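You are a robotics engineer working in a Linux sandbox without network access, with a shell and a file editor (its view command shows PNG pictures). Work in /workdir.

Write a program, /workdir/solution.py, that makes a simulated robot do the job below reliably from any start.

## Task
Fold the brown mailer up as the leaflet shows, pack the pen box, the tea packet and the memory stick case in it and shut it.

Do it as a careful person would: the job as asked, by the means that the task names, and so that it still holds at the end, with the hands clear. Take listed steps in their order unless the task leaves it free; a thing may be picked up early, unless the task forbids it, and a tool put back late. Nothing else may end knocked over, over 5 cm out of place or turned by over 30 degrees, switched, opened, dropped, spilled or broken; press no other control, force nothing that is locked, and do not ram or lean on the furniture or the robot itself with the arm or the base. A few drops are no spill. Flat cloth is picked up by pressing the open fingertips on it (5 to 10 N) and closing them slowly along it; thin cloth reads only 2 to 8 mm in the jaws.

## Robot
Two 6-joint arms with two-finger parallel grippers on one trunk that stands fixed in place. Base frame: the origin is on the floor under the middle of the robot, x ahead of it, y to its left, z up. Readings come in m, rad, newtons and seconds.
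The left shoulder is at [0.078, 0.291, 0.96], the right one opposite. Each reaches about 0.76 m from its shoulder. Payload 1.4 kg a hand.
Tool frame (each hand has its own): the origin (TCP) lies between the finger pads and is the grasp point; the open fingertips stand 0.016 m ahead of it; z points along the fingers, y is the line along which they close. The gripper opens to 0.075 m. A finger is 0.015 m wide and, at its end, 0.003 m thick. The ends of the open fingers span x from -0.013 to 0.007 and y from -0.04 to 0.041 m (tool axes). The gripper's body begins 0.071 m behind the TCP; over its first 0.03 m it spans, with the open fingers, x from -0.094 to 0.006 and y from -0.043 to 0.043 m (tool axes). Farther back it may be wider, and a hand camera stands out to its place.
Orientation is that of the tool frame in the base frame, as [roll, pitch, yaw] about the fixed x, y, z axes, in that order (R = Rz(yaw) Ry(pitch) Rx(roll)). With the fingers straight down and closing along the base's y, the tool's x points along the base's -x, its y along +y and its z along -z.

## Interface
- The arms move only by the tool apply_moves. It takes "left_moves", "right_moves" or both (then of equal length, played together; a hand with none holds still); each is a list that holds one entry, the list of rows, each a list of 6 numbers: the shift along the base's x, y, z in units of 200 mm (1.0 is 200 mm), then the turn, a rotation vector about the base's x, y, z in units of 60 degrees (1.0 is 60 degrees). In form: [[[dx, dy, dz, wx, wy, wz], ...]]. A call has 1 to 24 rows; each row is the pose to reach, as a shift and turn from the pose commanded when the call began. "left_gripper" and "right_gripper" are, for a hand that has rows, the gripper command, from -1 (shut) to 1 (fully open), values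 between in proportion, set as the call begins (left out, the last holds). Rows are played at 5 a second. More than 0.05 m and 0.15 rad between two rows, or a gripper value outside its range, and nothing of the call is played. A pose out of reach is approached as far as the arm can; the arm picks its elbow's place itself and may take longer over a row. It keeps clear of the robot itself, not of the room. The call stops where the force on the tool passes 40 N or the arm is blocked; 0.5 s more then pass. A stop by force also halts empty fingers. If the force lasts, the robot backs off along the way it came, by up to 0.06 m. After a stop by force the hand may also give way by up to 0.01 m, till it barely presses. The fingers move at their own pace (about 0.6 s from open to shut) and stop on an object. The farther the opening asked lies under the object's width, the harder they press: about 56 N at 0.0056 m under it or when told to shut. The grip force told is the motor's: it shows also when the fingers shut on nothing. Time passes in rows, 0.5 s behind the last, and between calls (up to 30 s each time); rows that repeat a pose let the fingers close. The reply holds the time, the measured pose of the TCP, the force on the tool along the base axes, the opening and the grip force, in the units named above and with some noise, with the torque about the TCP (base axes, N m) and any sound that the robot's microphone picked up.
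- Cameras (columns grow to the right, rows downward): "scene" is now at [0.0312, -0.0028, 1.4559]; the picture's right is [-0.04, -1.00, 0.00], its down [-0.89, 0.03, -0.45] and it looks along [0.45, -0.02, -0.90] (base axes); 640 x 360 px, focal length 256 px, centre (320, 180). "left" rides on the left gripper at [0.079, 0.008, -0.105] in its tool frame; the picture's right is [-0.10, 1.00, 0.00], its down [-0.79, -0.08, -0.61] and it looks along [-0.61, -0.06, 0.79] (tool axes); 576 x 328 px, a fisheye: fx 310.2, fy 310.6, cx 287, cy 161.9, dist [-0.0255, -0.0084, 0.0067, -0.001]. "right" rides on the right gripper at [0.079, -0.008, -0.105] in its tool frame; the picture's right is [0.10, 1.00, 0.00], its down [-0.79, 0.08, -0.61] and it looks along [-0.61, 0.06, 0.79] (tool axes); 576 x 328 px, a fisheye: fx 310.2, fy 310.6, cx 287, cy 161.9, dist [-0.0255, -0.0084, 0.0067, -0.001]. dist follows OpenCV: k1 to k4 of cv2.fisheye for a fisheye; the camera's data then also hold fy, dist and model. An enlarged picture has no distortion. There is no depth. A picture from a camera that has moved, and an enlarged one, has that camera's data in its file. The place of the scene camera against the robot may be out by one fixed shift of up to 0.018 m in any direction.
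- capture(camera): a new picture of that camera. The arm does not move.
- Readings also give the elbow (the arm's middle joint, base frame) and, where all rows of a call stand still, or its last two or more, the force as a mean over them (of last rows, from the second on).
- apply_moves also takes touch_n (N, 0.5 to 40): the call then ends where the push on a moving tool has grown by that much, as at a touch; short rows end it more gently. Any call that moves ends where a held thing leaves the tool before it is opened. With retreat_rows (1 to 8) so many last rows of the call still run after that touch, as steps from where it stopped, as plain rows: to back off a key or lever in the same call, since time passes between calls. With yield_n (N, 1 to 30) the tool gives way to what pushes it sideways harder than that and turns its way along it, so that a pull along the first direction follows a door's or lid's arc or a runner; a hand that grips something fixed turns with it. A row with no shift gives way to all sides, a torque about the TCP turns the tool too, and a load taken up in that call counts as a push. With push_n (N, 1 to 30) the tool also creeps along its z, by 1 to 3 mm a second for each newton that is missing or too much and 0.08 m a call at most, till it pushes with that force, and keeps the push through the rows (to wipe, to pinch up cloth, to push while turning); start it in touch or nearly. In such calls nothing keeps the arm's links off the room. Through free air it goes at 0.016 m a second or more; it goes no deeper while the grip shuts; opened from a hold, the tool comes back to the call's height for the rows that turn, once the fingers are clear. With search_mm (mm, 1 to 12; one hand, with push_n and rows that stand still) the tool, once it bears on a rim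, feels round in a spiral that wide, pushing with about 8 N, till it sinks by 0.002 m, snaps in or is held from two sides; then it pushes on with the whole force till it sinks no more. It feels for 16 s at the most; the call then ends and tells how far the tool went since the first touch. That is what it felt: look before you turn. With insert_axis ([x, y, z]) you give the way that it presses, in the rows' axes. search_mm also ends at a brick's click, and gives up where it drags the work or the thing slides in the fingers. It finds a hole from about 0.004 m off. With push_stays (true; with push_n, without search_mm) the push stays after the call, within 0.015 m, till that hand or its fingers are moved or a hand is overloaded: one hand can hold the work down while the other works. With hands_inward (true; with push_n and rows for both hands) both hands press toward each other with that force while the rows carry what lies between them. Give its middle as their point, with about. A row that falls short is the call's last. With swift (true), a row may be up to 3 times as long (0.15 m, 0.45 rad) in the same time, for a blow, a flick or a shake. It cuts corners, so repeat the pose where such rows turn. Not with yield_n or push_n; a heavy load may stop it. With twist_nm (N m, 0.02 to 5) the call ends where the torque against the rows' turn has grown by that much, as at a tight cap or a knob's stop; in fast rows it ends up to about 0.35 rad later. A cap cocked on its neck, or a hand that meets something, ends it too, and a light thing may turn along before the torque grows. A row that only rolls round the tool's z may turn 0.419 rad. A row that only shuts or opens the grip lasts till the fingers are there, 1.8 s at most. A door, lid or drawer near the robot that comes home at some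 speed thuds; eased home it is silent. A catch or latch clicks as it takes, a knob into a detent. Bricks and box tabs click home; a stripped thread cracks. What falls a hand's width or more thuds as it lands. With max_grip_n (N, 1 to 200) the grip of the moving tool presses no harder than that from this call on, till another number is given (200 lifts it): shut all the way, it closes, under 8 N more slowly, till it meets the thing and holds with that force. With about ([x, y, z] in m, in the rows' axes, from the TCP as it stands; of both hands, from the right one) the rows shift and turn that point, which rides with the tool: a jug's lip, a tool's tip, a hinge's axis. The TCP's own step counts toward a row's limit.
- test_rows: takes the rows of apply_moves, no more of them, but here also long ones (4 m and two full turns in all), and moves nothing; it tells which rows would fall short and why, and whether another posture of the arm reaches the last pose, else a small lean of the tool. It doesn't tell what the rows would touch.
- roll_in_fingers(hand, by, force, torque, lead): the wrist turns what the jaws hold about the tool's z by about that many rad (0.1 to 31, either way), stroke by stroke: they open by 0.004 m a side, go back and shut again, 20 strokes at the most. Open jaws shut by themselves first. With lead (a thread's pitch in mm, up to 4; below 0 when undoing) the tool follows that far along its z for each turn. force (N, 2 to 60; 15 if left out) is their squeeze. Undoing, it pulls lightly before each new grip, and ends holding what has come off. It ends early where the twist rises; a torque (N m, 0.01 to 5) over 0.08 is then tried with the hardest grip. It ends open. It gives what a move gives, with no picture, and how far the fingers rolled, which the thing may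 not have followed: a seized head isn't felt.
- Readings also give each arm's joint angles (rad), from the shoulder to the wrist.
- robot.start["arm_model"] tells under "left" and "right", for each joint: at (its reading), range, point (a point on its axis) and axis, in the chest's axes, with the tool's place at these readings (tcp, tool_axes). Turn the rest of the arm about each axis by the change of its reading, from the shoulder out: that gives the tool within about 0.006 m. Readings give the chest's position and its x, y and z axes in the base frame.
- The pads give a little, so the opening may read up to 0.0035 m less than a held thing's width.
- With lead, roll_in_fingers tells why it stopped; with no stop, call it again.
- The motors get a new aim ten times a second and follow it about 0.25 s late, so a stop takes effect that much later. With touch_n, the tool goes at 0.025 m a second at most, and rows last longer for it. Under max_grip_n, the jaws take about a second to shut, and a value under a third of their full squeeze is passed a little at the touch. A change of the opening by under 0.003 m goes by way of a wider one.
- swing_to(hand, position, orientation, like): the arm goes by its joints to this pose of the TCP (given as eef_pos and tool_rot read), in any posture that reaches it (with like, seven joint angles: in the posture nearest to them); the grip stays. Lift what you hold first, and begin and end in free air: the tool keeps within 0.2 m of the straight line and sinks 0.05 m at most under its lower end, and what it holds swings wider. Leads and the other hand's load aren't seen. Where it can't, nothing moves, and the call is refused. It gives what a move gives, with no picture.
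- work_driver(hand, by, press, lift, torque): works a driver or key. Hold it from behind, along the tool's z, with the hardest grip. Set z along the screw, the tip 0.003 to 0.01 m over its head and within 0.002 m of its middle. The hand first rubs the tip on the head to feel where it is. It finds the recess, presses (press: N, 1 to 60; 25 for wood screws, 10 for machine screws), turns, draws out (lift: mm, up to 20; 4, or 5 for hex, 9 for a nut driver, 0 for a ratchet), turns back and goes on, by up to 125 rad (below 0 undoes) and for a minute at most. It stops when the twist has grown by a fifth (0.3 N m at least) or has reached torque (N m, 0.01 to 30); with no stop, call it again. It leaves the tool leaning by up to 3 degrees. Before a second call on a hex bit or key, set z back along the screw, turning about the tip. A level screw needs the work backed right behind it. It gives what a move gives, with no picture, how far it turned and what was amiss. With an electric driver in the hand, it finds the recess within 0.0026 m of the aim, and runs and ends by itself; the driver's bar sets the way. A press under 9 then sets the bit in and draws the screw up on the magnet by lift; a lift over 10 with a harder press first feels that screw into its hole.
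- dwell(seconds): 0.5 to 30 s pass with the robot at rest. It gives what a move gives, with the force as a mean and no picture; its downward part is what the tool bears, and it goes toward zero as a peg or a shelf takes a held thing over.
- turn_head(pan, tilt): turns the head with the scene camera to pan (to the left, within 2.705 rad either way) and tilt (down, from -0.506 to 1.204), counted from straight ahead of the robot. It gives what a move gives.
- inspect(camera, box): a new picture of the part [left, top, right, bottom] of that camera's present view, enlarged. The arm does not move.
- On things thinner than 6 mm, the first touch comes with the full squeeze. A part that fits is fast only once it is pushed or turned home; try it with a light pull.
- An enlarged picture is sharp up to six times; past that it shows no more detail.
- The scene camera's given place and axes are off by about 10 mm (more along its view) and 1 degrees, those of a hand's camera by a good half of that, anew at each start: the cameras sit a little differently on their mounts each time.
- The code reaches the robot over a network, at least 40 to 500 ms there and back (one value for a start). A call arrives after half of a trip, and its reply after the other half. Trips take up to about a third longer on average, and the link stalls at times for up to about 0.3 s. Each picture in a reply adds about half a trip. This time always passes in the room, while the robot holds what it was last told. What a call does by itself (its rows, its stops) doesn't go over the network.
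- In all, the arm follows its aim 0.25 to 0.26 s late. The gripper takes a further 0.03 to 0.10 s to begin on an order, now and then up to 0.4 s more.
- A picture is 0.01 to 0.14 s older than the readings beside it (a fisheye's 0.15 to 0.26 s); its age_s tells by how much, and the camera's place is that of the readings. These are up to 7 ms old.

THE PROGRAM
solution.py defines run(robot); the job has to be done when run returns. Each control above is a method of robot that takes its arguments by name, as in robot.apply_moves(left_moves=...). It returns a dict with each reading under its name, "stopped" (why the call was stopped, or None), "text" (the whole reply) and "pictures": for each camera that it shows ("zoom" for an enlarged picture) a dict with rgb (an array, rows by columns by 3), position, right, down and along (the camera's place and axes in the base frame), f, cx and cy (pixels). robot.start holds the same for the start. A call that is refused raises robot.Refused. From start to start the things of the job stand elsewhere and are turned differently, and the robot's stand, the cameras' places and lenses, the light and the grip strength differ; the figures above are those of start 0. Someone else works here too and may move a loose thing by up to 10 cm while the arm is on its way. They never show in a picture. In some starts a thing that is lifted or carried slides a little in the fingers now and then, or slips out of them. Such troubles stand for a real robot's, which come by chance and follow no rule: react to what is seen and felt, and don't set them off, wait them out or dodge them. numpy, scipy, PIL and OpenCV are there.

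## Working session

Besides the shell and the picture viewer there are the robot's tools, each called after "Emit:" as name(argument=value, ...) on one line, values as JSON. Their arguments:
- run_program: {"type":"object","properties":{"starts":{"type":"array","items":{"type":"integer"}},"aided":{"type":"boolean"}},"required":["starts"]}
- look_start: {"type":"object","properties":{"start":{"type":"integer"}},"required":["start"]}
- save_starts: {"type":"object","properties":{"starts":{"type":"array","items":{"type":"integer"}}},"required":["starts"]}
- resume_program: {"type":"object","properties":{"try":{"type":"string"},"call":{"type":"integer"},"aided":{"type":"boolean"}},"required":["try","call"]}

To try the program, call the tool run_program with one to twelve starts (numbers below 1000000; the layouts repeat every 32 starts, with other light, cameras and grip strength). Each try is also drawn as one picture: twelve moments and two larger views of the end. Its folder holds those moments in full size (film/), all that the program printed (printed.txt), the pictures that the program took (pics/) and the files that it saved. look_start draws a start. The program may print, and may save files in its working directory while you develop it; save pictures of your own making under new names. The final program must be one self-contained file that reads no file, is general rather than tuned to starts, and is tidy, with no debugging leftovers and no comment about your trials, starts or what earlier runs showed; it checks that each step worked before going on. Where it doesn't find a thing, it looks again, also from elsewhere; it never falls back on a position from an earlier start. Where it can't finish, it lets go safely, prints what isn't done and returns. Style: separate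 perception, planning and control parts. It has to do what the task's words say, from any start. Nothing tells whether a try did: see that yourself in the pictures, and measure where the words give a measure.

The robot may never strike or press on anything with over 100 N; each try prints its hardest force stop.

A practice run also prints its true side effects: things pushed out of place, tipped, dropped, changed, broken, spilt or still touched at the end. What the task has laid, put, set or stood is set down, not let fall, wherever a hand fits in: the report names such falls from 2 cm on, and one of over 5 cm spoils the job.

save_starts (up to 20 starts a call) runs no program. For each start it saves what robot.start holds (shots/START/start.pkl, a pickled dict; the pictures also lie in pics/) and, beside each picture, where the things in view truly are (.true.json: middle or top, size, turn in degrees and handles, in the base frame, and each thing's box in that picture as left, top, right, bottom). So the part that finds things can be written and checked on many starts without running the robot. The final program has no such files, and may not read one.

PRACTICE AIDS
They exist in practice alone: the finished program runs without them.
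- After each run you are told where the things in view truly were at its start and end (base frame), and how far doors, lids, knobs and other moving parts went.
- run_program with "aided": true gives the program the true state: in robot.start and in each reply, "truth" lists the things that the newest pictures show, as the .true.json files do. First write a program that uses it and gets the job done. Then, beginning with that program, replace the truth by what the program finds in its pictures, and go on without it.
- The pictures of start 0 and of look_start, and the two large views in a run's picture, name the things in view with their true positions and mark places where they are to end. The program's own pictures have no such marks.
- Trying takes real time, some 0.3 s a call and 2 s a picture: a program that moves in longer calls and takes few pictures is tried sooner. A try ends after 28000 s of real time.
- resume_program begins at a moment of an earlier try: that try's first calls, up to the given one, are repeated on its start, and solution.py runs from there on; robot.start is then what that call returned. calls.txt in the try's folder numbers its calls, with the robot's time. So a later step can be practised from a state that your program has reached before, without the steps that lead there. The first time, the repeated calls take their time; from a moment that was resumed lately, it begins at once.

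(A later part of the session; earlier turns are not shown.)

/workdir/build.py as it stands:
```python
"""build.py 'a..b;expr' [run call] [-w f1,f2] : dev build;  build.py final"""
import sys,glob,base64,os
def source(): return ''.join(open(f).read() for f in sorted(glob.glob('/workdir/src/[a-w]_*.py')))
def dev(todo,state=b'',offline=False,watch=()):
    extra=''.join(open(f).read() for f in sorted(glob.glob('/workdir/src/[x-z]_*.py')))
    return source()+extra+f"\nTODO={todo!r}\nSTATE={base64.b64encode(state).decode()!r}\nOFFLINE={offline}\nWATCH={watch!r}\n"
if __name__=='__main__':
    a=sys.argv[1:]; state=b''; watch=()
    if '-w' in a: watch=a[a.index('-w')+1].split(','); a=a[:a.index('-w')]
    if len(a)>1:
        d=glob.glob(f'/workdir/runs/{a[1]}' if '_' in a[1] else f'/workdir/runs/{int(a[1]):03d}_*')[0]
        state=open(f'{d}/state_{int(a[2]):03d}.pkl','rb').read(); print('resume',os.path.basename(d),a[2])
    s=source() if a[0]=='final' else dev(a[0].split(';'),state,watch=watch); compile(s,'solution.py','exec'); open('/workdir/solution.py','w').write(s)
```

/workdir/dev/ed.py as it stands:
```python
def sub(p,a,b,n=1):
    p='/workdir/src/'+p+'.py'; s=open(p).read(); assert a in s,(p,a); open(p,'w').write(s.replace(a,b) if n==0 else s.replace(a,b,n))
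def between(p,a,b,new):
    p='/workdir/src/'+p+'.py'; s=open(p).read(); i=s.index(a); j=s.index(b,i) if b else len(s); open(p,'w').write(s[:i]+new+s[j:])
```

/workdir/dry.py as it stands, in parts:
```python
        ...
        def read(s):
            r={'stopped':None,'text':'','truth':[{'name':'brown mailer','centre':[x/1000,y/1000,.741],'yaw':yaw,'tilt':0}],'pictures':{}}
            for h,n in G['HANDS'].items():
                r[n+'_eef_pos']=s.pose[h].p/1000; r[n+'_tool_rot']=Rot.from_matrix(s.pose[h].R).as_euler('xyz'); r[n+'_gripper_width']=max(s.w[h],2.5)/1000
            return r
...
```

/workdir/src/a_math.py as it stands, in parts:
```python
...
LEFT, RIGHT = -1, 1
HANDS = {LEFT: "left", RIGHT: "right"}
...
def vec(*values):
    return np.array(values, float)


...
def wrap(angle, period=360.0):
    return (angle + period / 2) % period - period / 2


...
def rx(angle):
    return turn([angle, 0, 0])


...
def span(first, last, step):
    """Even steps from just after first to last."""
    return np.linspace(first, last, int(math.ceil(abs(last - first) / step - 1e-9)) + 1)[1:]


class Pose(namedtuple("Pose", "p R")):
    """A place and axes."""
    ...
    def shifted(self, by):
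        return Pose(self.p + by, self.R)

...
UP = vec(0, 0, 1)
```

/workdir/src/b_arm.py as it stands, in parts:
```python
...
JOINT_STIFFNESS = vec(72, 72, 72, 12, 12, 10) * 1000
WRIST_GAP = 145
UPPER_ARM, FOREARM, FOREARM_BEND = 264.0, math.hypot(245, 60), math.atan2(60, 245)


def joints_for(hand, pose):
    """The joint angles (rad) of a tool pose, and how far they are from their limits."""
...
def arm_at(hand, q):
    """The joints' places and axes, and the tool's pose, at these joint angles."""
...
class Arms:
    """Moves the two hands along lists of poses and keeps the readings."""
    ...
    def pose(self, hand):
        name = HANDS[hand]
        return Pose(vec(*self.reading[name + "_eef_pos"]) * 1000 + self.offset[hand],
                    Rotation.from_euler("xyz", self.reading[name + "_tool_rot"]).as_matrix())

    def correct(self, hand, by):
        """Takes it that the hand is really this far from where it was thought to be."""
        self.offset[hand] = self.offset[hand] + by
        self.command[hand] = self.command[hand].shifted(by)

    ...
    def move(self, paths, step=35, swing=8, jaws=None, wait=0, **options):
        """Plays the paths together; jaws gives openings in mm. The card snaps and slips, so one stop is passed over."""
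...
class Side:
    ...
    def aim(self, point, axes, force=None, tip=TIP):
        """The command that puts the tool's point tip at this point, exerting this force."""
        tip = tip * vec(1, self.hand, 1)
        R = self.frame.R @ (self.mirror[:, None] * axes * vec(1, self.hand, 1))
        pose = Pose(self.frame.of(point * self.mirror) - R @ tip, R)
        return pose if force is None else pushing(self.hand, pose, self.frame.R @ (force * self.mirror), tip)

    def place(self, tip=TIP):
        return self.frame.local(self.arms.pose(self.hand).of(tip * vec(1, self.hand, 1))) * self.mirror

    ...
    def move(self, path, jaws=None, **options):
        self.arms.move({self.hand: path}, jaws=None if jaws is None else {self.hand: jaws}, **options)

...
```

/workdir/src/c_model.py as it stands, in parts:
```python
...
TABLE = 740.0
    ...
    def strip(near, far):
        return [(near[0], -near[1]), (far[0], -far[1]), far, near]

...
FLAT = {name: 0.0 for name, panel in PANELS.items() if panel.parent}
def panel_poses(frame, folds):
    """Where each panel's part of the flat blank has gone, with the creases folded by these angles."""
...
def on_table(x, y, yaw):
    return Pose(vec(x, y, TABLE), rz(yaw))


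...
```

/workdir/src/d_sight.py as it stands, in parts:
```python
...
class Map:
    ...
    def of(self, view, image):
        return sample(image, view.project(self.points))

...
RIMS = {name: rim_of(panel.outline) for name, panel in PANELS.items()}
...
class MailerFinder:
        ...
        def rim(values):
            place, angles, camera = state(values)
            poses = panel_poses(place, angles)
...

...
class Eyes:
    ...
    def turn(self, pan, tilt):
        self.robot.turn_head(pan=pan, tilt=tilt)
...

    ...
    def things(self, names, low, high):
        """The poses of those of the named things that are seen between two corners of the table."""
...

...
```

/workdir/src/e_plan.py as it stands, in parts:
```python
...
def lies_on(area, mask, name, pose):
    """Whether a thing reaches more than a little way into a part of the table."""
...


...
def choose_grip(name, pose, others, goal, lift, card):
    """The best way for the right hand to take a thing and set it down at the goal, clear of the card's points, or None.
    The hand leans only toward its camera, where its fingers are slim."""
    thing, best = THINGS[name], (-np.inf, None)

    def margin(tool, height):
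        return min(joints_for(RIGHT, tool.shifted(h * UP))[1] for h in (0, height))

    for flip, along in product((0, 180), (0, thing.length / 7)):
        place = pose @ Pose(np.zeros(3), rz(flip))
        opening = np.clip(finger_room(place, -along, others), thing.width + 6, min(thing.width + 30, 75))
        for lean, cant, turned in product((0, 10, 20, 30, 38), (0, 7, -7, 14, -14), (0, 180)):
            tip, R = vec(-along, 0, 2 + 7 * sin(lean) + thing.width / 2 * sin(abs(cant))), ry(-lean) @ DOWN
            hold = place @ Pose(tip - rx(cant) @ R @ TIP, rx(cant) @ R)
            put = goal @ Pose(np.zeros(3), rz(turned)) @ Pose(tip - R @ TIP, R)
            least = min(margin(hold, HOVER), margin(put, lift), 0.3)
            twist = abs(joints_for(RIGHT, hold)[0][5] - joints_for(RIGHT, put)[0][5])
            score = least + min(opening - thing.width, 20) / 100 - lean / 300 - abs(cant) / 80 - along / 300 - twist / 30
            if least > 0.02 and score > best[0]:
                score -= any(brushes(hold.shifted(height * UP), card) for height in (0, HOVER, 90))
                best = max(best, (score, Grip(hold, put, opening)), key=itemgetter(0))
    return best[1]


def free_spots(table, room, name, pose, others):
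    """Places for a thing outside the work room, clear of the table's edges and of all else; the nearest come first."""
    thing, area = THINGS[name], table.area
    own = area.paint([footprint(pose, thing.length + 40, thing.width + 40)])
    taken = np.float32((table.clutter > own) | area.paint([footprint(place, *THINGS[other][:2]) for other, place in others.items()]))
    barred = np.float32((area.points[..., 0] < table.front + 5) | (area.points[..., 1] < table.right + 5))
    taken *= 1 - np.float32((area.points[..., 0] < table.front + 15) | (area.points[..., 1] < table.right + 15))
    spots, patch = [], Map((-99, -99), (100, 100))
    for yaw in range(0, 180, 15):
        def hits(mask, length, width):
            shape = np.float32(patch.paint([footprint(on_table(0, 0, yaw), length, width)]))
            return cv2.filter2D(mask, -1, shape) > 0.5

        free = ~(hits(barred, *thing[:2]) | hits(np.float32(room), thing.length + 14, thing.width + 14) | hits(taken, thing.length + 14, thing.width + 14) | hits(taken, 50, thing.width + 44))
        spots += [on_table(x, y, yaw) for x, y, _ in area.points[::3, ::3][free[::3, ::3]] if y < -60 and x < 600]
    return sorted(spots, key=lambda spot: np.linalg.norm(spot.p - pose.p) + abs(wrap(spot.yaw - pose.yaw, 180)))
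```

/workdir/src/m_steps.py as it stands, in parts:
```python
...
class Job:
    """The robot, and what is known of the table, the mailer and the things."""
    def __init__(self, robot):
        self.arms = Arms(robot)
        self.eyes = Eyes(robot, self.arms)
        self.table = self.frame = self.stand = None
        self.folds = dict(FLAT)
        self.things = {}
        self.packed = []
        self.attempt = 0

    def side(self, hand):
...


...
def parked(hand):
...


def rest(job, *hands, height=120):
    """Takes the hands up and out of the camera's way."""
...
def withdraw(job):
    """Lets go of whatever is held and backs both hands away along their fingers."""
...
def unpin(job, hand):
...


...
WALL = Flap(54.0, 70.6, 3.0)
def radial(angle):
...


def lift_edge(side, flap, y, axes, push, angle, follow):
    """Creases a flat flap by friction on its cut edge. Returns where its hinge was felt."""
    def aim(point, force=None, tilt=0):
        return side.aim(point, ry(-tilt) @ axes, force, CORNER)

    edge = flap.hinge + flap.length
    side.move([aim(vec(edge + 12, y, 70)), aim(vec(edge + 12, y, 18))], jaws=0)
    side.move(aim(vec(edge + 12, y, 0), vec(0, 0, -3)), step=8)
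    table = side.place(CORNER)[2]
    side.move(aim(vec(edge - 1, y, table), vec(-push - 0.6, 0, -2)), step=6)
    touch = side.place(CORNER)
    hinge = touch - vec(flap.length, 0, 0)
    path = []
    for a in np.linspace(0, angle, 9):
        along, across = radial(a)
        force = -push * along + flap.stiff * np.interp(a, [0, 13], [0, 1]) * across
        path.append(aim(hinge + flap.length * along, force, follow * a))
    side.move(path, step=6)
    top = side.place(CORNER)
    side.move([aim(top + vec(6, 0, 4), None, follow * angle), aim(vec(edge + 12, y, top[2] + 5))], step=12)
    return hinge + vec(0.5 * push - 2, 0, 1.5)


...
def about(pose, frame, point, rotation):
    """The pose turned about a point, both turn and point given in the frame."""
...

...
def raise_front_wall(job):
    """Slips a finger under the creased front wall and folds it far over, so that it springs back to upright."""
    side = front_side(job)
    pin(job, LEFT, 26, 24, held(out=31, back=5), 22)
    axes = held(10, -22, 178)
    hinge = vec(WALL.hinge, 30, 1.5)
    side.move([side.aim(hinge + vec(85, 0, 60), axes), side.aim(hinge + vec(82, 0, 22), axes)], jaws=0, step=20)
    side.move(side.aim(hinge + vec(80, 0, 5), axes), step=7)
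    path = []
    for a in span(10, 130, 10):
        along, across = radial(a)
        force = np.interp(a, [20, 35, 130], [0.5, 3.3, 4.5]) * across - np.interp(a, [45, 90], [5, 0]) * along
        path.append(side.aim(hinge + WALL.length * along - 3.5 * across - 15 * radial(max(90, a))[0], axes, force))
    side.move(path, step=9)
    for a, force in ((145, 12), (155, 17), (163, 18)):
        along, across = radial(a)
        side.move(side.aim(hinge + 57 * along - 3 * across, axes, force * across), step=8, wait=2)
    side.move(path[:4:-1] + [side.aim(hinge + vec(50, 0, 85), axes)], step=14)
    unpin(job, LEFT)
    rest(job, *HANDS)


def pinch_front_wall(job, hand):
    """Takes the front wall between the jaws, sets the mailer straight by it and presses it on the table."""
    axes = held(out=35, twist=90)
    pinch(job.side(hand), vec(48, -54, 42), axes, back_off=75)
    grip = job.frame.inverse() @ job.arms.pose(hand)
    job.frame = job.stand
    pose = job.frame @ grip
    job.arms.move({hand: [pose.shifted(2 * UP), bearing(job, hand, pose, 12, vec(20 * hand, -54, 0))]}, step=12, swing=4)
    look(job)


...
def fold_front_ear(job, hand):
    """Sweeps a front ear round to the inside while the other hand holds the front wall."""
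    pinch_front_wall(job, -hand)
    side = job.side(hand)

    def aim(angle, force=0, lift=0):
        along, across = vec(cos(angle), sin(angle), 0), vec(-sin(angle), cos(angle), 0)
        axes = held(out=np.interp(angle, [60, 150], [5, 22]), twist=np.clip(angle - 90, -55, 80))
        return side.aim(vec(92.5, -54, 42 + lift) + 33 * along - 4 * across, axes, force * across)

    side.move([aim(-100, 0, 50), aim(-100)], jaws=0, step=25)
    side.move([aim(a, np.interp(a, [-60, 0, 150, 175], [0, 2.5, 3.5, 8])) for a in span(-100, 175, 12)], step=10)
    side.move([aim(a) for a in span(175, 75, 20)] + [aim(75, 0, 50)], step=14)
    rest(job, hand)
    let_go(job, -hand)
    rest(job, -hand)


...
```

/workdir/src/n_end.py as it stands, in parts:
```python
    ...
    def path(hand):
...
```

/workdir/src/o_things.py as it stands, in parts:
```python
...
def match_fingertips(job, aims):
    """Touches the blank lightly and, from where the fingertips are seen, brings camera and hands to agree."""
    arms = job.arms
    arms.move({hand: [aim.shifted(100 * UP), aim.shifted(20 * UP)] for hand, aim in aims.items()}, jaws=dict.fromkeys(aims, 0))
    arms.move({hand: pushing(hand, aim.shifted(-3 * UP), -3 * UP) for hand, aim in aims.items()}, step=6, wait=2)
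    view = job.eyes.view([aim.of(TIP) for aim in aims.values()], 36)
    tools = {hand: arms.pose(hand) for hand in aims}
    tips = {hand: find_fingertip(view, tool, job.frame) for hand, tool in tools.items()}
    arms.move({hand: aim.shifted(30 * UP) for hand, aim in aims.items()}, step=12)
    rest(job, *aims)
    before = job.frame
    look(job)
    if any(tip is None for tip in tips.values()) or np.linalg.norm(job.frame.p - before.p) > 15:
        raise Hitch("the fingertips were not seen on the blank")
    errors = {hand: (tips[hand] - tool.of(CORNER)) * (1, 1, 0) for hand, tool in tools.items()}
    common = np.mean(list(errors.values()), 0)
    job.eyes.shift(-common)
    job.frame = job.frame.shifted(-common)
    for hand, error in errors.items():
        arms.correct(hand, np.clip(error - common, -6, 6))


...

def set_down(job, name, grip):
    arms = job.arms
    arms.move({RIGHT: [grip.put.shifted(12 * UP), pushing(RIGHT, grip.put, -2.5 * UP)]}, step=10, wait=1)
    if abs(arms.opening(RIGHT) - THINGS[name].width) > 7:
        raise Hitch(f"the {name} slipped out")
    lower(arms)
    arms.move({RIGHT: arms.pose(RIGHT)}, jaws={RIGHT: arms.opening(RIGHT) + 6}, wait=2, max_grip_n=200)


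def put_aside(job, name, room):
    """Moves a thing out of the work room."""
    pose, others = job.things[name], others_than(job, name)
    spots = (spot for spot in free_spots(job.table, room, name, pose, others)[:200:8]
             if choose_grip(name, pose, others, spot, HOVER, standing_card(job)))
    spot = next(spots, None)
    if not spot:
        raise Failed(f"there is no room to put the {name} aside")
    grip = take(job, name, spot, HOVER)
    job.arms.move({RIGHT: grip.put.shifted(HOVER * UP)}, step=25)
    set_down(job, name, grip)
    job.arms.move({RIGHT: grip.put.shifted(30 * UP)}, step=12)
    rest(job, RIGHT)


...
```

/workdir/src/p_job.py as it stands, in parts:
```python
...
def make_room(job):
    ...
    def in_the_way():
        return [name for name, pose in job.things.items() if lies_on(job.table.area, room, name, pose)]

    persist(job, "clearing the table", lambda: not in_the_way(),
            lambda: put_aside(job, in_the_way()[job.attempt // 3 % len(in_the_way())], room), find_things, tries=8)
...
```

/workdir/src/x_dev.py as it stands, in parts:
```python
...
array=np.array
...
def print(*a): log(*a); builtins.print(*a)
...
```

View /workdir/v/a.png

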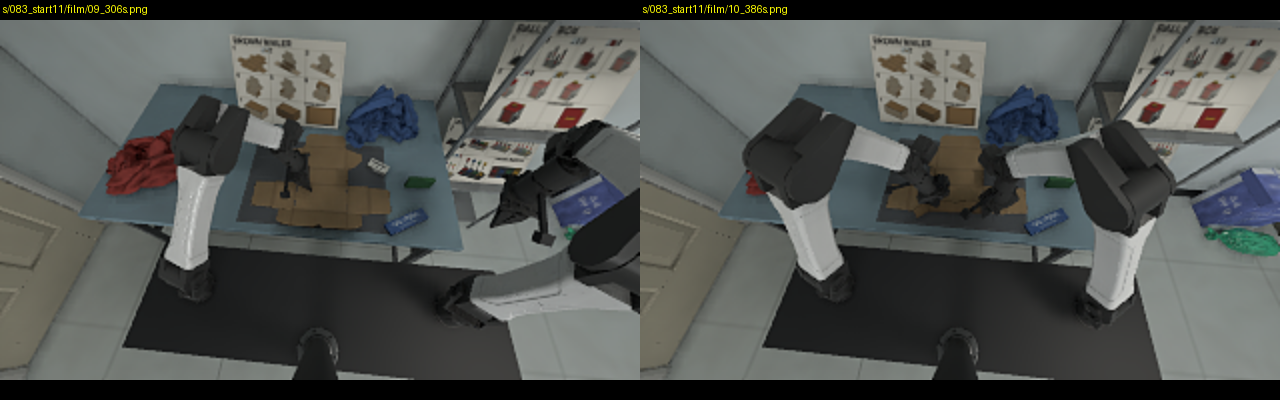

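```bash
cd /workdir; cat > /tmp/e5.py <<'EOF'
exec(open('dev/ed.py').read())
between('m_steps','''    path = []
    for a in span(10, 130, 10):''','''    unpin(job, LEFT)
    rest(job, *HANDS)


def pinch_front''','''
    def arc(angles, hinge):
        for a in angles:
            along, across = radial(a)
            force = np.interp(a, [20, 35, 130], [0.5, 3.3, 4.5]) * across - np.interp(a, [45, 90], [5, 0]) * along
            yield side.aim(hinge + WALL.length * along - 3.5 * across - 15 * radial(max(90, a))[0], axes, force)

    def press(hinge):
        """False if the fingertip slides down the wall instead."""
        for a, force in ((145, 12), (155, 17), (163, 18)):
            along, across = radial(a)
            side.move(side.aim(hinge + 57 * along - 3 * across, axes, force * across), step=8, wait=2)
            if np.linalg.norm((side.place() - hinge)[::2]) < 45:
                return False
        return True

    side.move(list(arc(span(10, 130, 10), hinge)), step=9)
    for further in (vec(-10, 0, 0), vec(-8, 0, 0), None):
        if press(hinge) or further is None:
            break
        hinge = hinge + further
        side.move(list(arc((95, 100, 110, 120, 130), hinge)), step=9)
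    side.move([*arc(span(140, 70, 10), hinge), side.aim(vec(WALL.hinge + 50, 30, 86), axes)], step=14)
''')
sub('m_steps','''def pinch_front_wall(job, hand):
    """Takes the front wall between the jaws, sets the mailer straight by it and presses it on the table."""''','''def pinch_front_wall(job, hand, lean=0):
    """Takes the front wall between the jaws, sets the mailer straight by it and presses it on the table, the wall leaning out."""''')
sub('m_steps','''    pose = job.frame @ grip
''','''    pose = about(job.frame @ grip, job.frame, vec(0, -54, 0), rx(lean))
''')
sub('m_steps','''while the other hand holds the front wall."""
    pinch_front_wall(job, -hand)
''','''while the other hand holds the front wall.
    That has to lean out a little, or the ear wedges on the side strip."""
    pinch_front_wall(job, -hand, 3 + 4 * job.attempt)
''')
sub('o_things','''def put_aside(job, name, room):
    """Moves a thing out of the work room."""''','''def put_aside(job, name, room):
    """Moves a thing out of the work room."""''')
sub('o_things','''    set_down(job, name, grip)
    job.arms.move({RIGHT: grip.put.shifted(30 * UP)}, step=12)
''','''    set_down(job, name, grip)
    job.aside[name] = spot
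    job.arms.move({RIGHT: grip.put.shifted(30 * UP)}, step=12)
''')
sub('m_steps','''        self.things = {}
''','''        self.things, self.aside = {}, {}
''')
sub('p_job','''        return [name for name, pose in job.things.items() if lies_on(job.table.area, room, name, pose)]
''','''        return [name for name, pose in job.things.items() if lies_on(job.table.area, room, name, pose)
                and (name not in job.aside or np.linalg.norm(pose.p - job.aside[name].p) > 30)]
''')
sub('o_things','''    common = np.mean(list(errors.values()), 0)
''','''    common = np.mean([error - SAG * (1, hand, 1) for hand, error in errors.items()], 0)
''')
sub('o_things','''        arms.correct(hand, np.clip(error - common, -6, 6))
''','''        arms.correct(hand, np.clip(error - common, -6, 6) * (len(errors) - 1))
''')
sub('b_arm','''WRIST_GAP = 145
''','''WRIST_GAP = 145
SAG = vec(0, -7, 0)  # of the right fingertips from where they are read, when that hand leans outward
''')
EOF
python3 /tmp/e5.py; cat > /tmp/t2.py <<'EOF'
import sys; sys.path.insert(0,'/workdir'); import build; exec(build.source())
np.set_printoptions(precision=2,suppress=True)
fr=on_table(382,32,-91)
card=np.zeros((1,3))
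folds={**FLAT,**{k:90 for k in FLAT if 'ear' in k or 'wall' in k},'back wall':83}
poses = panel_poses(fr, folds); pts = np.vstack([poses[name].of(rim[:, 0]) for name, rim in RIMS.items()]); card=pts[pts[:,2]>TABLE+15]
for P,goal,lift in ((on_table(252,-155,-62),fr.shifted(3*UP),102),(on_table(270,-156,-95),on_table(252,-155,-62),45)):
  g=choose_grip('pen box',P,{},goal,lift,card)
  for t in (g.hold,g.put):
    q,m=joints_for(RIGHT,t); pl=arm_at(RIGHT,q)[0]
    print(t.p,'x',t.R[:,0],'z',t.R[:,2],'q',q,'m %.2f'%m,'cam',t.of([79,0,-105]),'wrist',pl[3],pl[4])
EOF
python3 /tmp/t2.py; grep -h "robot's body" runs/0[0-9]*/log.txt 2>/dev/null | awk '{print $3,$4}' | sort | uniq -c | sort -rn | head
```

```text
[ 253.3  -157.45  758.97] x [ 0.46 -0.87 -0.17] z [-0.08  0.15 -0.98] q [ 0.69  0.3   2.48  0.33  1.74 -1.36] m 0.57 cam [ 298.39 -242.25  848.66] wrist [ 244.48 -146.41 1004.44] [ 246.53 -144.71  930.48]
[381.95  29.22 761.97] x [-0.02 -0.98 -0.17] z [ 0.    0.17 -0.98] q [ 0.82  0.94  1.31  0.76  1.69 -0.73] m 0.72 cam [380.28 -66.8  851.66] wrist [ 375.64   36.66 1006.86] [382.2   43.66 933.48]
[ 270. -156.  758.] x [-0.09 -1.    0.  ] z [ 0.  0. -1.] q [ 0.72  0.44  2.29  0.41  1.57 -0.76] m 0.76 cam [ 263.11 -234.7   863.  ] wrist [ 273.83 -112.17  998.4 ] [ 273.83 -112.17  924.4 ]
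[ 252. -155.  758.] x [ 0.47 -0.88  0.  ] z [ 0.  0. -1.] q [ 0.82  0.35  2.44  0.35  1.57 -1.24] m 0.61 cam [ 289.09 -224.75  863.  ] wrist [ 231.34 -116.15  998.4 ] [ 231.34 -116.15  924.4 ]
  34793 straddle:6 right
     15 hand out
      6 right hand
      3 would fall
      3 take_wings:4 right
      1 rest:6 left
```

```bash
cd /workdir; cat > /tmp/e6.py <<'EOF'
exec(open('dev/ed.py').read())
sub('e_plan','''            twist = abs(joints_for(RIGHT, hold)[0][5] - joints_for(RIGHT, put)[0][5])
            score = least + min(opening - thing.width, 20) / 100 - lean / 300 - abs(cant) / 80 - along / 300 - twist / 30
''','''            joints = np.array([joints_for(RIGHT, tool)[0] for tool in (hold, put)])
            awkward = np.ptp(joints[:, 5]) / 30 + max(joints[:, 2].max() - 2.35, 0)
            score = least + min(opening - thing.width, 20) / 100 - lean / 300 - abs(cant) / 80 - along / 300 - awkward
''')
sub('e_plan','''key=lambda spot: np.linalg.norm(spot.p - pose.p) + abs(wrap(spot.yaw - pose.yaw, 180)))''','''key=lambda spot: np.linalg.norm(spot.p - pose.p) + abs(wrap(spot.yaw - pose.yaw, 180)) + 3 * max(285 - spot.p[0], 0))''')
EOF
python3 /tmp/e6.py; python3 /tmp/t2.py | cut -c1-150; cat > /tmp/t3.py <<'EOF'
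# dry run of Arms.move against a robot that always falls short, and of raise_front_wall / fold_front_ear against an ideal one
import sys; sys.path.insert(0,'/workdir'); import build; exec(build.source())
class R:
    Refused=RuntimeError
    def __init__(s,bad): s.n=0; s.bad=bad; s.P={h:parked(h) for h in HANDS}; s.start=s.read()
    def read(s):
        d={'stopped':None}
        for h,n in HANDS.items(): d.update({n+'_eef_pos':list(s.P[h].p/1000),n+'_tool_rot':list(Rotation.from_matrix(s.P[h].R).as_euler('xyz')),n+'_gripper_width':0.002,n+'_joint angles':[0]*7})
        return d
    def swing_to(s,**k): return s.read()
    def apply_moves(s,**k):
        s.n+=1; assert s.n<300
        if s.bad: return {**s.read(),'right hand out of reach':'row 1 (short by 0.007 m)'}
        for h,n in HANDS.items():
            if n+'_moves' in k: r=np.array(k[n+'_moves'][0][-1]); s.P[h]=Pose(s.P[h].p+r[:3]*200,turn(r[3:]*60)@s.P[h].R)
        return s.read()
r=R(True); a=Arms(r)
try: a.move({RIGHT:parked(RIGHT).shifted(vec(90,0,0))},step=9,wait=2)
except Hitch as h: print('hitch after',r.n)
a.move({RIGHT:parked(RIGHT).shifted(vec(9,0,0))},step=4); print('accepted',r.n)
look=lambda job,*a:None
r=R(False); job=Job(r); job.frame=job.stand=on_table(392,40,-90)
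raise_front_wall(job); fold_front_ear(job,RIGHT); job.arms.carrying=True; withdraw(job); print('ok',r.n)
EOF
python3 /tmp/t3.py && python3 build.py '..'
```

```text
[ 255.   -156.55  761.41] x [ 0.44 -0.88 -0.17] z [-0.19  0.1  -0.98] q [ 0.68  0.38  2.35  0.5   1.77 -1.38] m 0.68 cam [ 309.74 -236.21  850.43] wri
[381.95  29.22 764.53] x [-0.02 -0.98 -0.17] z [ 0.    0.17 -0.98] q [ 0.82  0.94  1.31  0.76  1.69 -0.73] m 0.72 cam [380.28 -66.8  854.22] wrist [ 3
[ 270. -156.  758.] x [-0.09 -1.    0.  ] z [ 0.  0. -1.] q [ 0.72  0.44  2.29  0.41  1.57 -0.76] m 0.76 cam [ 263.11 -234.7   863.  ] wrist [ 273.83 
[ 252. -155.  758.] x [ 0.47 -0.88  0.  ] z [ 0.  0. -1.] q [ 0.82  0.35  2.44  0.35  1.57 -1.24] m 0.61 cam [ 289.09 -224.75  863.  ] wrist [ 231.34 
hitch after 5
accepted 6
ok 30
```

Emit:
run_program(starts=[11,14,19,20,23,24,25,26,27,28,29,30], aided=true)

```text
start 11: the program ran to its end; ended at 358 s after 167 calls; force stops 0; side effects: none; picture: runs/084_start11/film.png
truly, at the start (base frame, m): brown mailer middle [0.36, 0.206, 0.741], turned -107.0 degrees; pen box middle [0.327, -0.261, 0.748], turned -61.0 degrees; brown mailer inside top [0.364, 0.205, 0.743], turned -107.0 degrees; tea packet middle [0.444, -0.232, 0.748], turned 101.0 degrees; memory stick case middle [0.566, -0.162, 0.748], turned -119.0 degrees; brown mailer right front ear middle [0.241, 0.121, 0.741], turned to -0.0 degrees (shut 90.0, open 0.0); brown mailer right outer wall middle [0.321, 0.08, 0.741], turned to -0.0 degrees (shut 90.0, open 0.0); brown mailer right wall top middle [0.31, 0.043, 0.741], turned to 0.0 degrees (shut 90.0, open 0.0); brown mailer right inner wall middle [0.298, 0.007, 0.741], turned to 0.0 degrees (shut 90.0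, open 0.0); brown mailer front wall middle [0.275, 0.232, 0.741], turned to -0.0 degrees (shut 90.0, open 0.0); brown mailer right back ear middle [0.41, 0.069, 0.741], turned to 0.0 degrees (shut 90.0, open 0.0); brown mailer back wall middle [0.445, 0.179, 0.741], turned to -0.0 degrees (shut 90.0, open 0.0); brown mailer left front ear middle [0.31, 0.343, 0.741], turned to -0.0 degrees (shut 90.0, open 0.0); brown mailer right lid wing middle [0.496, 0.048, 0.741], turned to 0.0 degrees (shut 90.0, open 0.0); brown mailer left outer wall middle [0.399, 0.331, 0.741], turned to -0.0 degrees (shut 90.0, open 0.0); brown mailer lid middle [0.529, 0.154, 0.741], turned to -0.0 degrees (shut 90.0, open 0.0)
truly, at the end (base frame, m): brown mailer middle [0.466, -0.086, 0.741], turned -82.0 degrees; pen box middle [0.327, -0.261, 0.748], turned -61.0 degrees; brown mailer inside top [0.47, -0.085, 0.743], turned -82.0 degrees; tea packet middle [0.5, -0.377, 0.748], turned 81.0 degrees; memory stick case middle [0.581, -0.203, 0.748], turned -139.0 degrees; brown mailer right inner wall middle [0.494, -0.293, 0.742], turned to 0.1 degrees (shut 90.0, open 0.0); brown mailer right wall top middle [0.489, -0.255, 0.742], turned to 0.0 degrees (shut 90.0, open 0.0); brown mailer right front ear middle [0.448, -0.181, 0.776], turned to 91.8 degrees (shut 90.0, open 0.0); brown mailer right outer wall middle [0.484, -0.216, 0.742], turned to 0.0 degrees (shut 90.0, open 0.0); red t-shirt middle [0.48, 0.678, 0.77]; brown mailer front wall middle [0.412, -0.093, 0.777], turned to 88.8 degrees (shut 90.0, open 0.0); brown mailer left inner wall middle [0.438, 0.121, 0.742], turned to -0.0 degrees (shut 90.0, open 0.0); brown mailer left wall top middle [0.443, 0.083, 0.742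], turned to 0.3 degrees (shut 90.0, open 0.0); brown mailer right back ear middle [0.565, -0.164, 0.766], turned to 93.8 degrees (shut 90.0, open 0.0)
truly, parts that move: brown mailer right front ear turns from 90 (shut) to 0 (open) degrees: -0 at the start, -75.5 to 172 on the way, 91.8 at the end; brown mailer right outer wall turns from 90 (shut) to 0 (open) degrees: -0 at the start, -0 to 3.9 on the way, 0 at the end; brown mailer right wall top turns from 90 (shut) to 0 (open) degrees: 0 at the start, -0.2 to 0.1 on the way, 0 at the end; brown mailer right inner wall turns from 90 (shut) to 0 (open) degrees: 0 at the start, 0 to 0.2 on the way, 0.1 at the end; brown mailer front wall turns from 90 (shut) to 0 (open) degrees: -0 at the start, -0 to 160.7 on the way, 88.8 at the end; brown mailer right back ear turns from 90 (shut) to 0 (open) degrees: 0 at the start, 0 to 172 on the way, 93.8 at the end; brown mailer back wall turns from 90 (shut) to 0 (open) degrees: -0 at the start, -0 to 15.1 on the way, 0.1 at the end; brown mailer left front ear turns from 90 (shut) to 0 (open) degrees: -0 at the start, -75.5 to 172 on the way, 89.3 at the end
Stopped: folding the right outer wall: the jaws missed the card. Not done: crease right side, fold right side, fold left side, pack, bend tuck, bend wings, shut

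start 14: the program ran to its end; ended at 789 s after 332 calls; force stops 0; side effects: none; picture: runs/084_start14/film.png
truly, at the start (base frame, m): brown mailer middle [0.357, 0.192, 0.741], turned -106.0 degrees; pen box middle [0.276, -0.158, 0.748], turned -95.0 degrees; brown mailer inside top [0.361, 0.191, 0.743], turned -106.0 degrees; tea packet middle [0.38, -0.15, 0.748], turned -90.0 degrees; memory stick case middle [0.477, -0.321, 0.748], turned 30.0 degrees; brown mailer right outer wall middle [0.321, 0.066, 0.741], turned to -0.0 degrees (shut 90.0, open 0.0); brown mailer right front ear middle [0.241, 0.104, 0.741], turned to -0.0 degrees (shut 90.0, open 0.0); brown mailer right wall top middle [0.311, 0.028, 0.741], turned to 0.0 degrees (shut 90.0, open 0.0); brown mailer front wall middle [0.271, 0.217, 0.741], turned to 0.0 degrees (shut 90.0, open 0.0); brown mailer right back ear middle [0.41, 0.056, 0.741], turned to 0.0 degrees (shut 90.0, open 0.0); brown mailer right inner wall middle [0.3, -0.008, 0.741], turned to 0.0 degrees (shut 90.0, open 0.0); brown mailer back wall middle [0.443, 0.168, 0.741], turned to -0.0 degrees (shut 90.0, open 0.0); brown mailer right lid wing middle [0.497, 0.038, 0.741], turned to 0.0 degrees (shut 90.0, open 0.0); brown mailer left front ear middle [0.304, 0.328, 0.741], turned to -0.0 degrees (shut 90.0, open 0.0); brown mailer lid middle [0.528, 0.144, 0.741], turned to -0.0 degrees (shut 90.0, open 0.0); brown mailer left outer wall middle [0.393, 0.319, 0.741], turned to -0.0 degrees (shut 90.0, open 0.0)
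truly, at the end (base frame, m): brown mailer middle [0.451, 0.03, 0.741], turned -90.0 degrees; pen box middle [0.443, 0.034, 0.751], turned -90.0 degrees; brown mailer inside top [0.455, 0.03, 0.743], turned -90.0 degrees; tea packet middle [0.438, 0.028, 0.767], turned -90.0 degrees; memory stick case middle [0.484, 0.036, 0.751], turned 90.0 degrees; red t-shirt middle [0.43, 0.678, 0.77]; brown mailer left front ear middle [0.421, 0.123, 0.776], turned to 89.5 degrees (shut 90.0, open 0.0); brown mailer left wall top middle [0.451, 0.123, 0.813], turned to 86.9 degrees (shut 90.0, open 0.0); brown mailer left outer wall middle [0.451, 0.126, 0.777], turned to 89.6 degrees (shut 90.0, open 0.0); brown mailer left inner wall middle [0.451, 0.119, 0.778], turned to 92.5 degrees (shut 90.0, open 0.0); brown mailer left lid wing middle [0.462, 0.115, 0.785], turned to 89.1 degrees (shut 90.0, open 0.0); brown mailer left back ear middle [0.485, 0.123, 0.778], turned to 89.7 degrees (shut 90.0, open 0.0); brown mailer right front ear middle [0.422, -0.062, 0.776], turned to 89.5 degrees (shut 90.0, open 0.0); brown mailer right wall top middle [0.451, -0.062, 0.813], turned to 87.3 degrees (shut 90.0, open 0.0); brown mailer right outer wall middle [0.452, -0.066, 0.777], turned to 89.6 degrees (shut 90.0, open 0.0); brown mailer right inner wall middle [0.451, -0.059, 0.778], turned to 92.1 degrees (shut 90.0, open 0.0)
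truly, parts that move: brown mailer right outer wall turns from 90 (shut) to 0 (open) degrees: -0 at the start, -0 to 90.5 on the way, 89.6 at the end; brown mailer right front ear turns from 90 (shut) to 0 (open) degrees: -0 at the start, -61.2 to 172 on the way, 89.5 at the end; brown mailer right wall top turns from 90 (shut) to 0 (open) degrees: 0 at the start, -0.2 to 99 on the way, 87.3 at the end; brown mailer front wall turns from 90 (shut) to 0 (open) degrees: 0 at the start, 0 to 156.2 on the way, 90.1 at the end; brown mailer right back ear turns from 90 (shut) to 0 (open) degrees: 0 at the start, 0 to 172 on the way, 89.8 at the end; brown mailer right inner wall turns from 90 (shut) to 0 (open) degrees: 0 at the start, 0 to 109.3 on the way, 92.1 at the end; brown mailer back wall turns from 90 (shut) to 0 (open) degrees: -0 at the start, -0.1 to 88.7 on the way, 83.3 at the end; brown mailer right lid wing turns from 90 (shut) to 0 (open) degrees: 0 at the start, -1 to 90.5 on the way, 89.1 at the end

start 19: the program ran to its end; ended at 445 s after 203 calls; force stops 0; side effects: none; picture: runs/084_start19/film.png
truly, at the start (base frame, m): brown mailer middle [0.366, 0.151, 0.741], turned -89.0 degrees; pen box middle [0.415, -0.329, 0.748], turned 0.0 degrees; brown mailer inside top [0.37, 0.151, 0.743], turned -89.0 degrees; tea packet middle [0.43, -0.2, 0.748], turned -90.0 degrees; memory stick case middle [0.564, -0.228, 0.748], turned -103.0 degrees; brown mailer right front ear middle [0.279, 0.033, 0.741], turned to -0.0 degrees (shut 90.0, open 0.0); brown mailer front wall middle [0.277, 0.15, 0.741], turned to -0.0 degrees (shut 90.0, open 0.0); brown mailer right outer wall middle [0.367, 0.019, 0.741], turned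 to -0.0 degrees (shut 90.0, open 0.0); brown mailer right wall top middle [0.367, -0.02, 0.741], turned to 0.0 degrees (shut 90.0, open 0.0); brown mailer right inner wall middle [0.368, -0.058, 0.741], turned to 0.0 degrees (shut 90.0, open 0.0); brown mailer right back ear middle [0.455, 0.035, 0.741], turned to 0.0 degrees (shut 90.0, open 0.0); brown mailer left front ear middle [0.277, 0.266, 0.741], turned to -0.0 degrees (shut 90.0, open 0.0); brown mailer back wall middle [0.456, 0.151, 0.741], turned to -0.0 degrees (shut 90.0, open 0.0); brown mailer left outer wall middle [0.365, 0.282, 0.741], turned to -0.0 degrees (shut 90.0, open 0.0); brown mailer right lid wing middle [0.544, 0.041, 0.741], turned to 0.0 degrees (shut 90.0, open 0.0); brown mailer left wall top middle [0.364, 0.321, 0.741], turned to 0.0 degrees (shut 90.0, open 0.0)
truly, at the end (base frame, m): brown mailer middle [0.377, 0.058, 0.76], turned -70.0 degrees; pen box middle [0.415, -0.329, 0.748], turned 0.0 degrees; brown mailer inside top [0.381, 0.06, 0.76], turned -70.0 degrees; tea packet middle [0.291, -0.241, 0.748], turned -90.0 degrees; memory stick case middle [0.564, -0.228, 0.748], turned -103.0 degrees; brown mailer left inner wall middle [0.307, 0.255, 0.76], turned to -0.1 degrees (shut 90.0, open 0.0); brown mailer left wall top middle [0.32, 0.219, 0.76], turned to 0.1 degrees (shut 90.0, open 0.0); brown mailer left outer wall middle [0.333, 0.182, 0.76], turned to -0.0 degrees (shut 90.0, open 0.0); red t-shirt middle [0.48, 0.628, 0.77]; brown mailer left front ear middle [0.323, 0.134, 0.81], turned to 96.1 degrees (shut 90.0, open 0.0); brown mailer left back ear middle [0.424, 0.18, 0.765], turned to 74.4 degrees (shut 90.0, open 0.0); brown mailer left lid wing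 middle [0.504, 0.221, 0.742], turned to 0.3 degrees (shut 90.0, open 0.0); brown mailer right inner wall middle [0.461, -0.099, 0.834], turned to 1.0 degrees (shut 90.0, open 0.0); brown mailer right wall top middle [0.443, -0.079, 0.807], turned to 6.8 degrees (shut 90.0, open 0.0); brown mailer front wall middle [0.331, 0.042, 0.813], turned to 73.9 degrees (shut 90.0, open 0.0); brown mailer right front ear middle [0.383, -0.035, 0.81], turned to 96.2 degrees (shut 90.0, open 0.0)
truly, parts that move: brown mailer right front ear turns from 90 (shut) to 0 (open) degrees: -0 at the start, -15.2 to 172 on the way, 96.2 at the end; brown mailer front wall turns from 90 (shut) to 0 (open) degrees: -0 at the start, -0 to 142.5 on the way, 73.9 at the end; brown mailer right outer wall turns from 90 (shut) to 0 (open) degrees: -0 at the start, -0 to 90.7 on the way, 41.9 at the end; brown mailer right wall top turns from 90 (shut) to 0 (open) degrees: 0 at the start, -0.2 to 21.3 on the way, 6.8 at the end; brown mailer right inner wall turns from 90 (shut) to 0 (open) degrees: 0 at the start, 0 to 13.2 on the way, 1 at the end; brown mailer right back ear turns from 90 (shut) to 0 (open) degrees: 0 at the start, 0 to 172 on the way, 94.4 at the end; brown mailer left front ear turns from 90 (shut) to 0 (open) degrees: -0 at the start, -15.2 to 172 on the way, 96.1 at the end; brown mailer back wall turns from 90 (shut) to 0 (open) degrees: -0 at the start, -8.2 to 66.7 on the way, 19 at the end
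Stopped: the mailer does not look as it should. Not done: fold right side, fold left side, pack, bend tuck, bend wings, shut

start 20: the program ran to its end; ended at 517 s after 233 calls; force stops 0; side effects: none; picture: runs/084_start20/film.png
truly, at the start (base frame, m): brown mailer middle [0.417, 0.151, 0.741], turned -110.0 degrees; pen box middle [0.378, -0.206, 0.748], turned -99.0 degrees; brown mailer inside top [0.421, 0.149, 0.743], turned -110.0 degrees; tea packet middle [0.486, -0.251, 0.748], turned -162.0 degrees; memory stick case middle [0.63, -0.298, 0.748], turned 58.0 degrees; brown mailer right front ear middle [0.295, 0.07, 0.741], turned to -0.0 degrees (shut 90.0, open 0.0); brown mailer right outer wall middle [0.373, 0.027, 0.741], turned to -0.0 degrees (shut 90.0, open 0.0); brown mailer right wall top middle [0.36, -0.01, 0.741], turned to 0.0 degrees (shut 90.0, open 0.0); brown mailer right inner wall middle [0.347, -0.046, 0.741], turned to 0.0 degrees (shut 90.0, open 0.0); brown mailer front wall middle [0.333, 0.18, 0.741], turned to 0.0 degrees (shut 90.0, open 0.0); brown mailer right back ear middle [0.461, 0.011, 0.741], turned to 0.0 degrees (shut 90.0, open 0.0); brown mailer back wall middle [0.501, 0.121, 0.741], turned to -0.0 degrees (shut 90.0, open 0.0); brown mailer left front ear middle [0.373, 0.29, 0.741], turned to -0.0 degrees (shut 90.0, open 0.0); brown mailer right lid wing middle [0.547, -0.013, 0.741], turned to 0.0 degrees (shut 90.0, open 0.0); brown mailer left outer wall middle [0.461, 0.274, 0.741], turned to -0.0 degrees (shut 90.0, open 0.0); brown mailer lid middle [0.584, 0.091, 0.741], turned to -0.0 degrees (shut 90.0, open 0.0)
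truly, at the end (base frame, m): brown mailer middle [0.332, 0.142, 0.775], turned -94.0 degrees; pen box middle [0.315, -0.29, 0.748], turned -93.0 degrees; brown mailer inside top [0.336, 0.142, 0.774], turned -94.0 degrees; tea packet middle [0.482, -0.272, 0.748], turned -168.0 degrees; memory stick case middle [0.63, -0.298, 0.748], turned 58.0 degrees; brown mailer left inner wall middle [0.346, 0.351, 0.776], turned to -0.1 degrees (shut 90.0, open 0.0); brown mailer left wall top middle [0.343, 0.312, 0.776], turned to 0.2 degrees (shut 90.0, open 0.0); brown mailer left front ear middle [0.331, 0.235, 0.829], turned to 89.5 degrees (shut 90.0, open 0.0); brown mailer left outer wall middle [0.341, 0.274, 0.776], turned to 0.4 degrees (shut 90.0, open 0.0); brown mailer left back ear middle [0.414, 0.231, 0.766], turned to 85.8 degrees (shut 90.0, open 0.0); brown mailer front wall middle [0.304, 0.144, 0.84], turned to 76.9 degrees (shut 90.0, open 0.0); brown mailer left lid wing middle [0.504, 0.242, 0.742], turned to 0.2 degrees (shut 90.0, open 0.0); brown mailer back wall middle [0.41, 0.137, 0.742], turned to 38.3 degrees (shut 90.0, open 0.0); red t-shirt middle [0.53, 0.628, 0.77]; brown mailer right front ear middle [0.319, 0.051, 0.829], turned to 91.8 degrees (shut 90.0, open 0.0); brown mailer right inner wall middle [0.357, -0.049, 0.824], turned to -0.2 degrees (shut 90.0, open 0.0)
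truly, parts that move: brown mailer right front ear turns from 90 (shut) to 0 (open) degrees: -0 at the start, -21.5 to 172 on the way, 91.8 at the end; brown mailer right outer wall turns from 90 (shut) to 0 (open) degrees: -0 at the start, -0.4 to 90.5 on the way, 32.3 at the end; brown mailer right wall top turns from 90 (shut) to 0 (open) degrees: 0 at the start, -0.4 to 14.9 on the way, -0.3 at the end; brown mailer right inner wall turns from 90 (shut) to 0 (open) degrees: 0 at the start, -0.2 to 12.9 on the way, -0.2 at the end; brown mailer front wall turns from 90 (shut) to 0 (open) degrees: 0 at the start, -23.9 to 144.5 on the way, 76.9 at the end; brown mailer right back ear turns from 90 (shut) to 0 (open) degrees: 0 at the start, 0 to 163.3 on the way, 90.3 at the end; brown mailer back wall turns from 90 (shut) to 0 (open) degrees: -0 at the start, -0.1 to 88 on the way, 38.3 at the end; brown mailer left front ear turns from 90 (shut) to 0 (open) degrees: -0 at the start, -21.5 to 172 on the way, 89.5 at the end
Stopped: the mailer does not look as it should. Not done: fold right side, fold left side, pack, bend tuck, bend wings, shut

start 23: the program ran to its end; ended at 758 s after 339 calls; force stops 0; side effects: none; picture: runs/084_start23/film.png
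truly, at the start (base frame, m): brown mailer middle [0.488, 0.18, 0.741], turned -68.0 degrees; pen box middle [0.373, -0.225, 0.748], turned -89.0 degrees; brown mailer inside top [0.492, 0.182, 0.743], turned -68.0 degrees; tea packet middle [0.525, -0.305, 0.748], turned -114.0 degrees; memory stick case middle [0.64, -0.226, 0.748], turned 53.0 degrees; brown mailer front wall middle [0.406, 0.147, 0.741], turned to 0.0 degrees (shut 90.0, open 0.0); brown mailer left front ear middle [0.363, 0.255, 0.741], turned to -0.0 degrees (shut 90.0, open 0.0); brown mailer right front ear middle [0.451, 0.039, 0.741], turned to -0.0 degrees (shut 90.0, open 0.0); brown mailer left outer wall middle [0.438, 0.302, 0.741], turned to -0.0 degrees (shut 90.0, open 0.0); brown mailer right outer wall middle [0.538, 0.059, 0.741], turned to -0.0 degrees (shut 90.0, open 0.0); brown mailer left wall top middle [0.424, 0.338, 0.741], turned to 0.0 degrees (shut 90.0, open 0.0); brown mailer right wall top middle [0.553, 0.023, 0.741], turned to 0.0 degrees (shut 90.0, open 0.0); brown mailer left inner wall middle [0.409, 0.373, 0.741], turned to 0.0 degrees (shut 90.0, open 0.0); brown mailer back wall middle [0.571, 0.214, 0.741], turned to -0.0 degrees (shut 90.0, open 0.0); brown mailer left back ear middle [0.526, 0.322, 0.741], turned to 0.0 degrees (shut 90.0, open 0.0); brown mailer right inner wall middle [0.567, -0.013, 0.741], turned to 0.0 degrees (shut 90.0, open 0.0)
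truly, at the end (base frame, m): brown mailer middle [0.447, 0.031, 0.741], turned -90.0 degrees; pen box middle [0.438, 0.035, 0.751], turned -91.0 degrees; brown mailer inside top [0.451, 0.031, 0.743], turned -90.0 degrees; tea packet middle [0.434, 0.031, 0.767], turned -90.0 degrees; memory stick case middle [0.48, 0.036, 0.751], turned 90.0 degrees; brown mailer left wall top middle [0.447, 0.124, 0.813], turned to 85.2 degrees (shut 90.0, open 0.0); brown mailer left front ear middle [0.418, 0.124, 0.775], turned to 89.5 degrees (shut 90.0, open 0.0); red t-shirt middle [0.53, 0.628, 0.77]; brown mailer left outer wall middle [0.447, 0.127, 0.777], turned to 89.6 degrees (shut 90.0, open 0.0); brown mailer left inner wall middle [0.447, 0.12, 0.778], turned to 94.2 degrees (shut 90.0, open 0.0); brown mailer left lid wing middle [0.458, 0.116, 0.785], turned to 89.2 degrees (shut 90.0, open 0.0); brown mailer left back ear middle [0.482, 0.124, 0.778], turned to 89.8 degrees (shut 90.0, open 0.0); brown mailer right wall top middle [0.448, -0.061, 0.813], turned to 85.6 degrees (shut 90.0, open 0.0); brown mailer right front ear middle [0.418, -0.061, 0.775], turned to 89.5 degrees (shut 90.0, open 0.0); brown mailer right outer wall middle [0.448, -0.065, 0.777], turned to 89.6 degrees (shut 90.0, open 0.0); brown mailer right inner wall middle [0.448, -0.058, 0.778], turned to 93.8 degrees (shut 90.0, open 0.0)
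truly, parts that move: brown mailer front wall turns from 90 (shut) to 0 (open) degrees: 0 at the start, -0.1 to 154.8 on the way, 90.8 at the end; brown mailer left front ear turns from 90 (shut) to 0 (open) degrees: -0 at the start, -56.6 to 172 on the way, 89.5 at the end; brown mailer right front ear turns from 90 (shut) to 0 (open) degrees: -0 at the start, -56.6 to 172 on the way, 89.5 at the end; brown mailer left outer wall turns from 90 (shut) to 0 (open) degrees: -0 at the start, -0 to 90.5 on the way, 89.6 at the end; brown mailer right outer wall turns from 90 (shut) to 0 (open) degrees: -0 at the start, -0 to 90.5 on the way, 89.6 at the end; brown mailer left wall top turns from 90 (shut) to 0 (open) degrees: 0 at the start, 0 to 87.2 on the way, 85.2 at the end; brown mailer right wall top turns from 90 (shut) to 0 (open) degrees: 0 at the start, -0.2 to 94.3 on the way, 85.6 at the end; brown mailer left inner wall turns from 90 (shut) to 0 (open) degrees: 0 at the start, -0.1 to 111.5 on the way, 94.2 at the end

start 24: the program ran to its end; ended at 880 s after 359 calls; force stops 0; side effects: none; picture: runs/084_start24/film.png
truly, at the start (base frame, m): brown mailer middle [0.47, 0.242, 0.741], turned -101.0 degrees; pen box middle [0.333, -0.042, 0.748], turned 81.0 degrees; brown mailer inside top [0.474, 0.241, 0.743], turned -101.0 degrees; tea packet middle [0.48, -0.1, 0.748], turned -90.0 degrees; memory stick case middle [0.546, -0.181, 0.748], turned -179.0 degrees; brown mailer right front ear middle [0.361, 0.144, 0.741], turned to -0.0 degrees (shut 90.0, open 0.0); brown mailer right inner wall middle [0.431, 0.037, 0.741], turned to 0.0 degrees (shut 90.0, open 0.0); brown mailer front wall middle [0.382,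 0.259, 0.741], turned to 0.0 degrees (shut 90.0, open 0.0); brown mailer right outer wall middle [0.445, 0.113, 0.741], turned to -0.0 degrees (shut 90.0, open 0.0); brown mailer right wall top middle [0.438, 0.075, 0.741], turned to 0.0 degrees (shut 90.0, open 0.0); brown mailer right back ear middle [0.535, 0.111, 0.741], turned to 0.0 degrees (shut 90.0, open 0.0); brown mailer left front ear middle [0.405, 0.373, 0.741], turned to -0.0 degrees (shut 90.0, open 0.0); brown mailer back wall middle [0.558, 0.225, 0.741], turned to -0.0 degrees (shut 90.0, open 0.0); brown mailer left outer wall middle [0.494, 0.371, 0.741], turned to -0.0 degrees (shut 90.0, open 0.0); brown mailer right lid wing middle [0.623, 0.1, 0.741], turned to 0.0 degrees (shut 90.0, open 0.0); brown mailer left wall top middle [0.502, 0.409, 0.741], turned to 0.0 degrees (shut 90.0, open 0.0)
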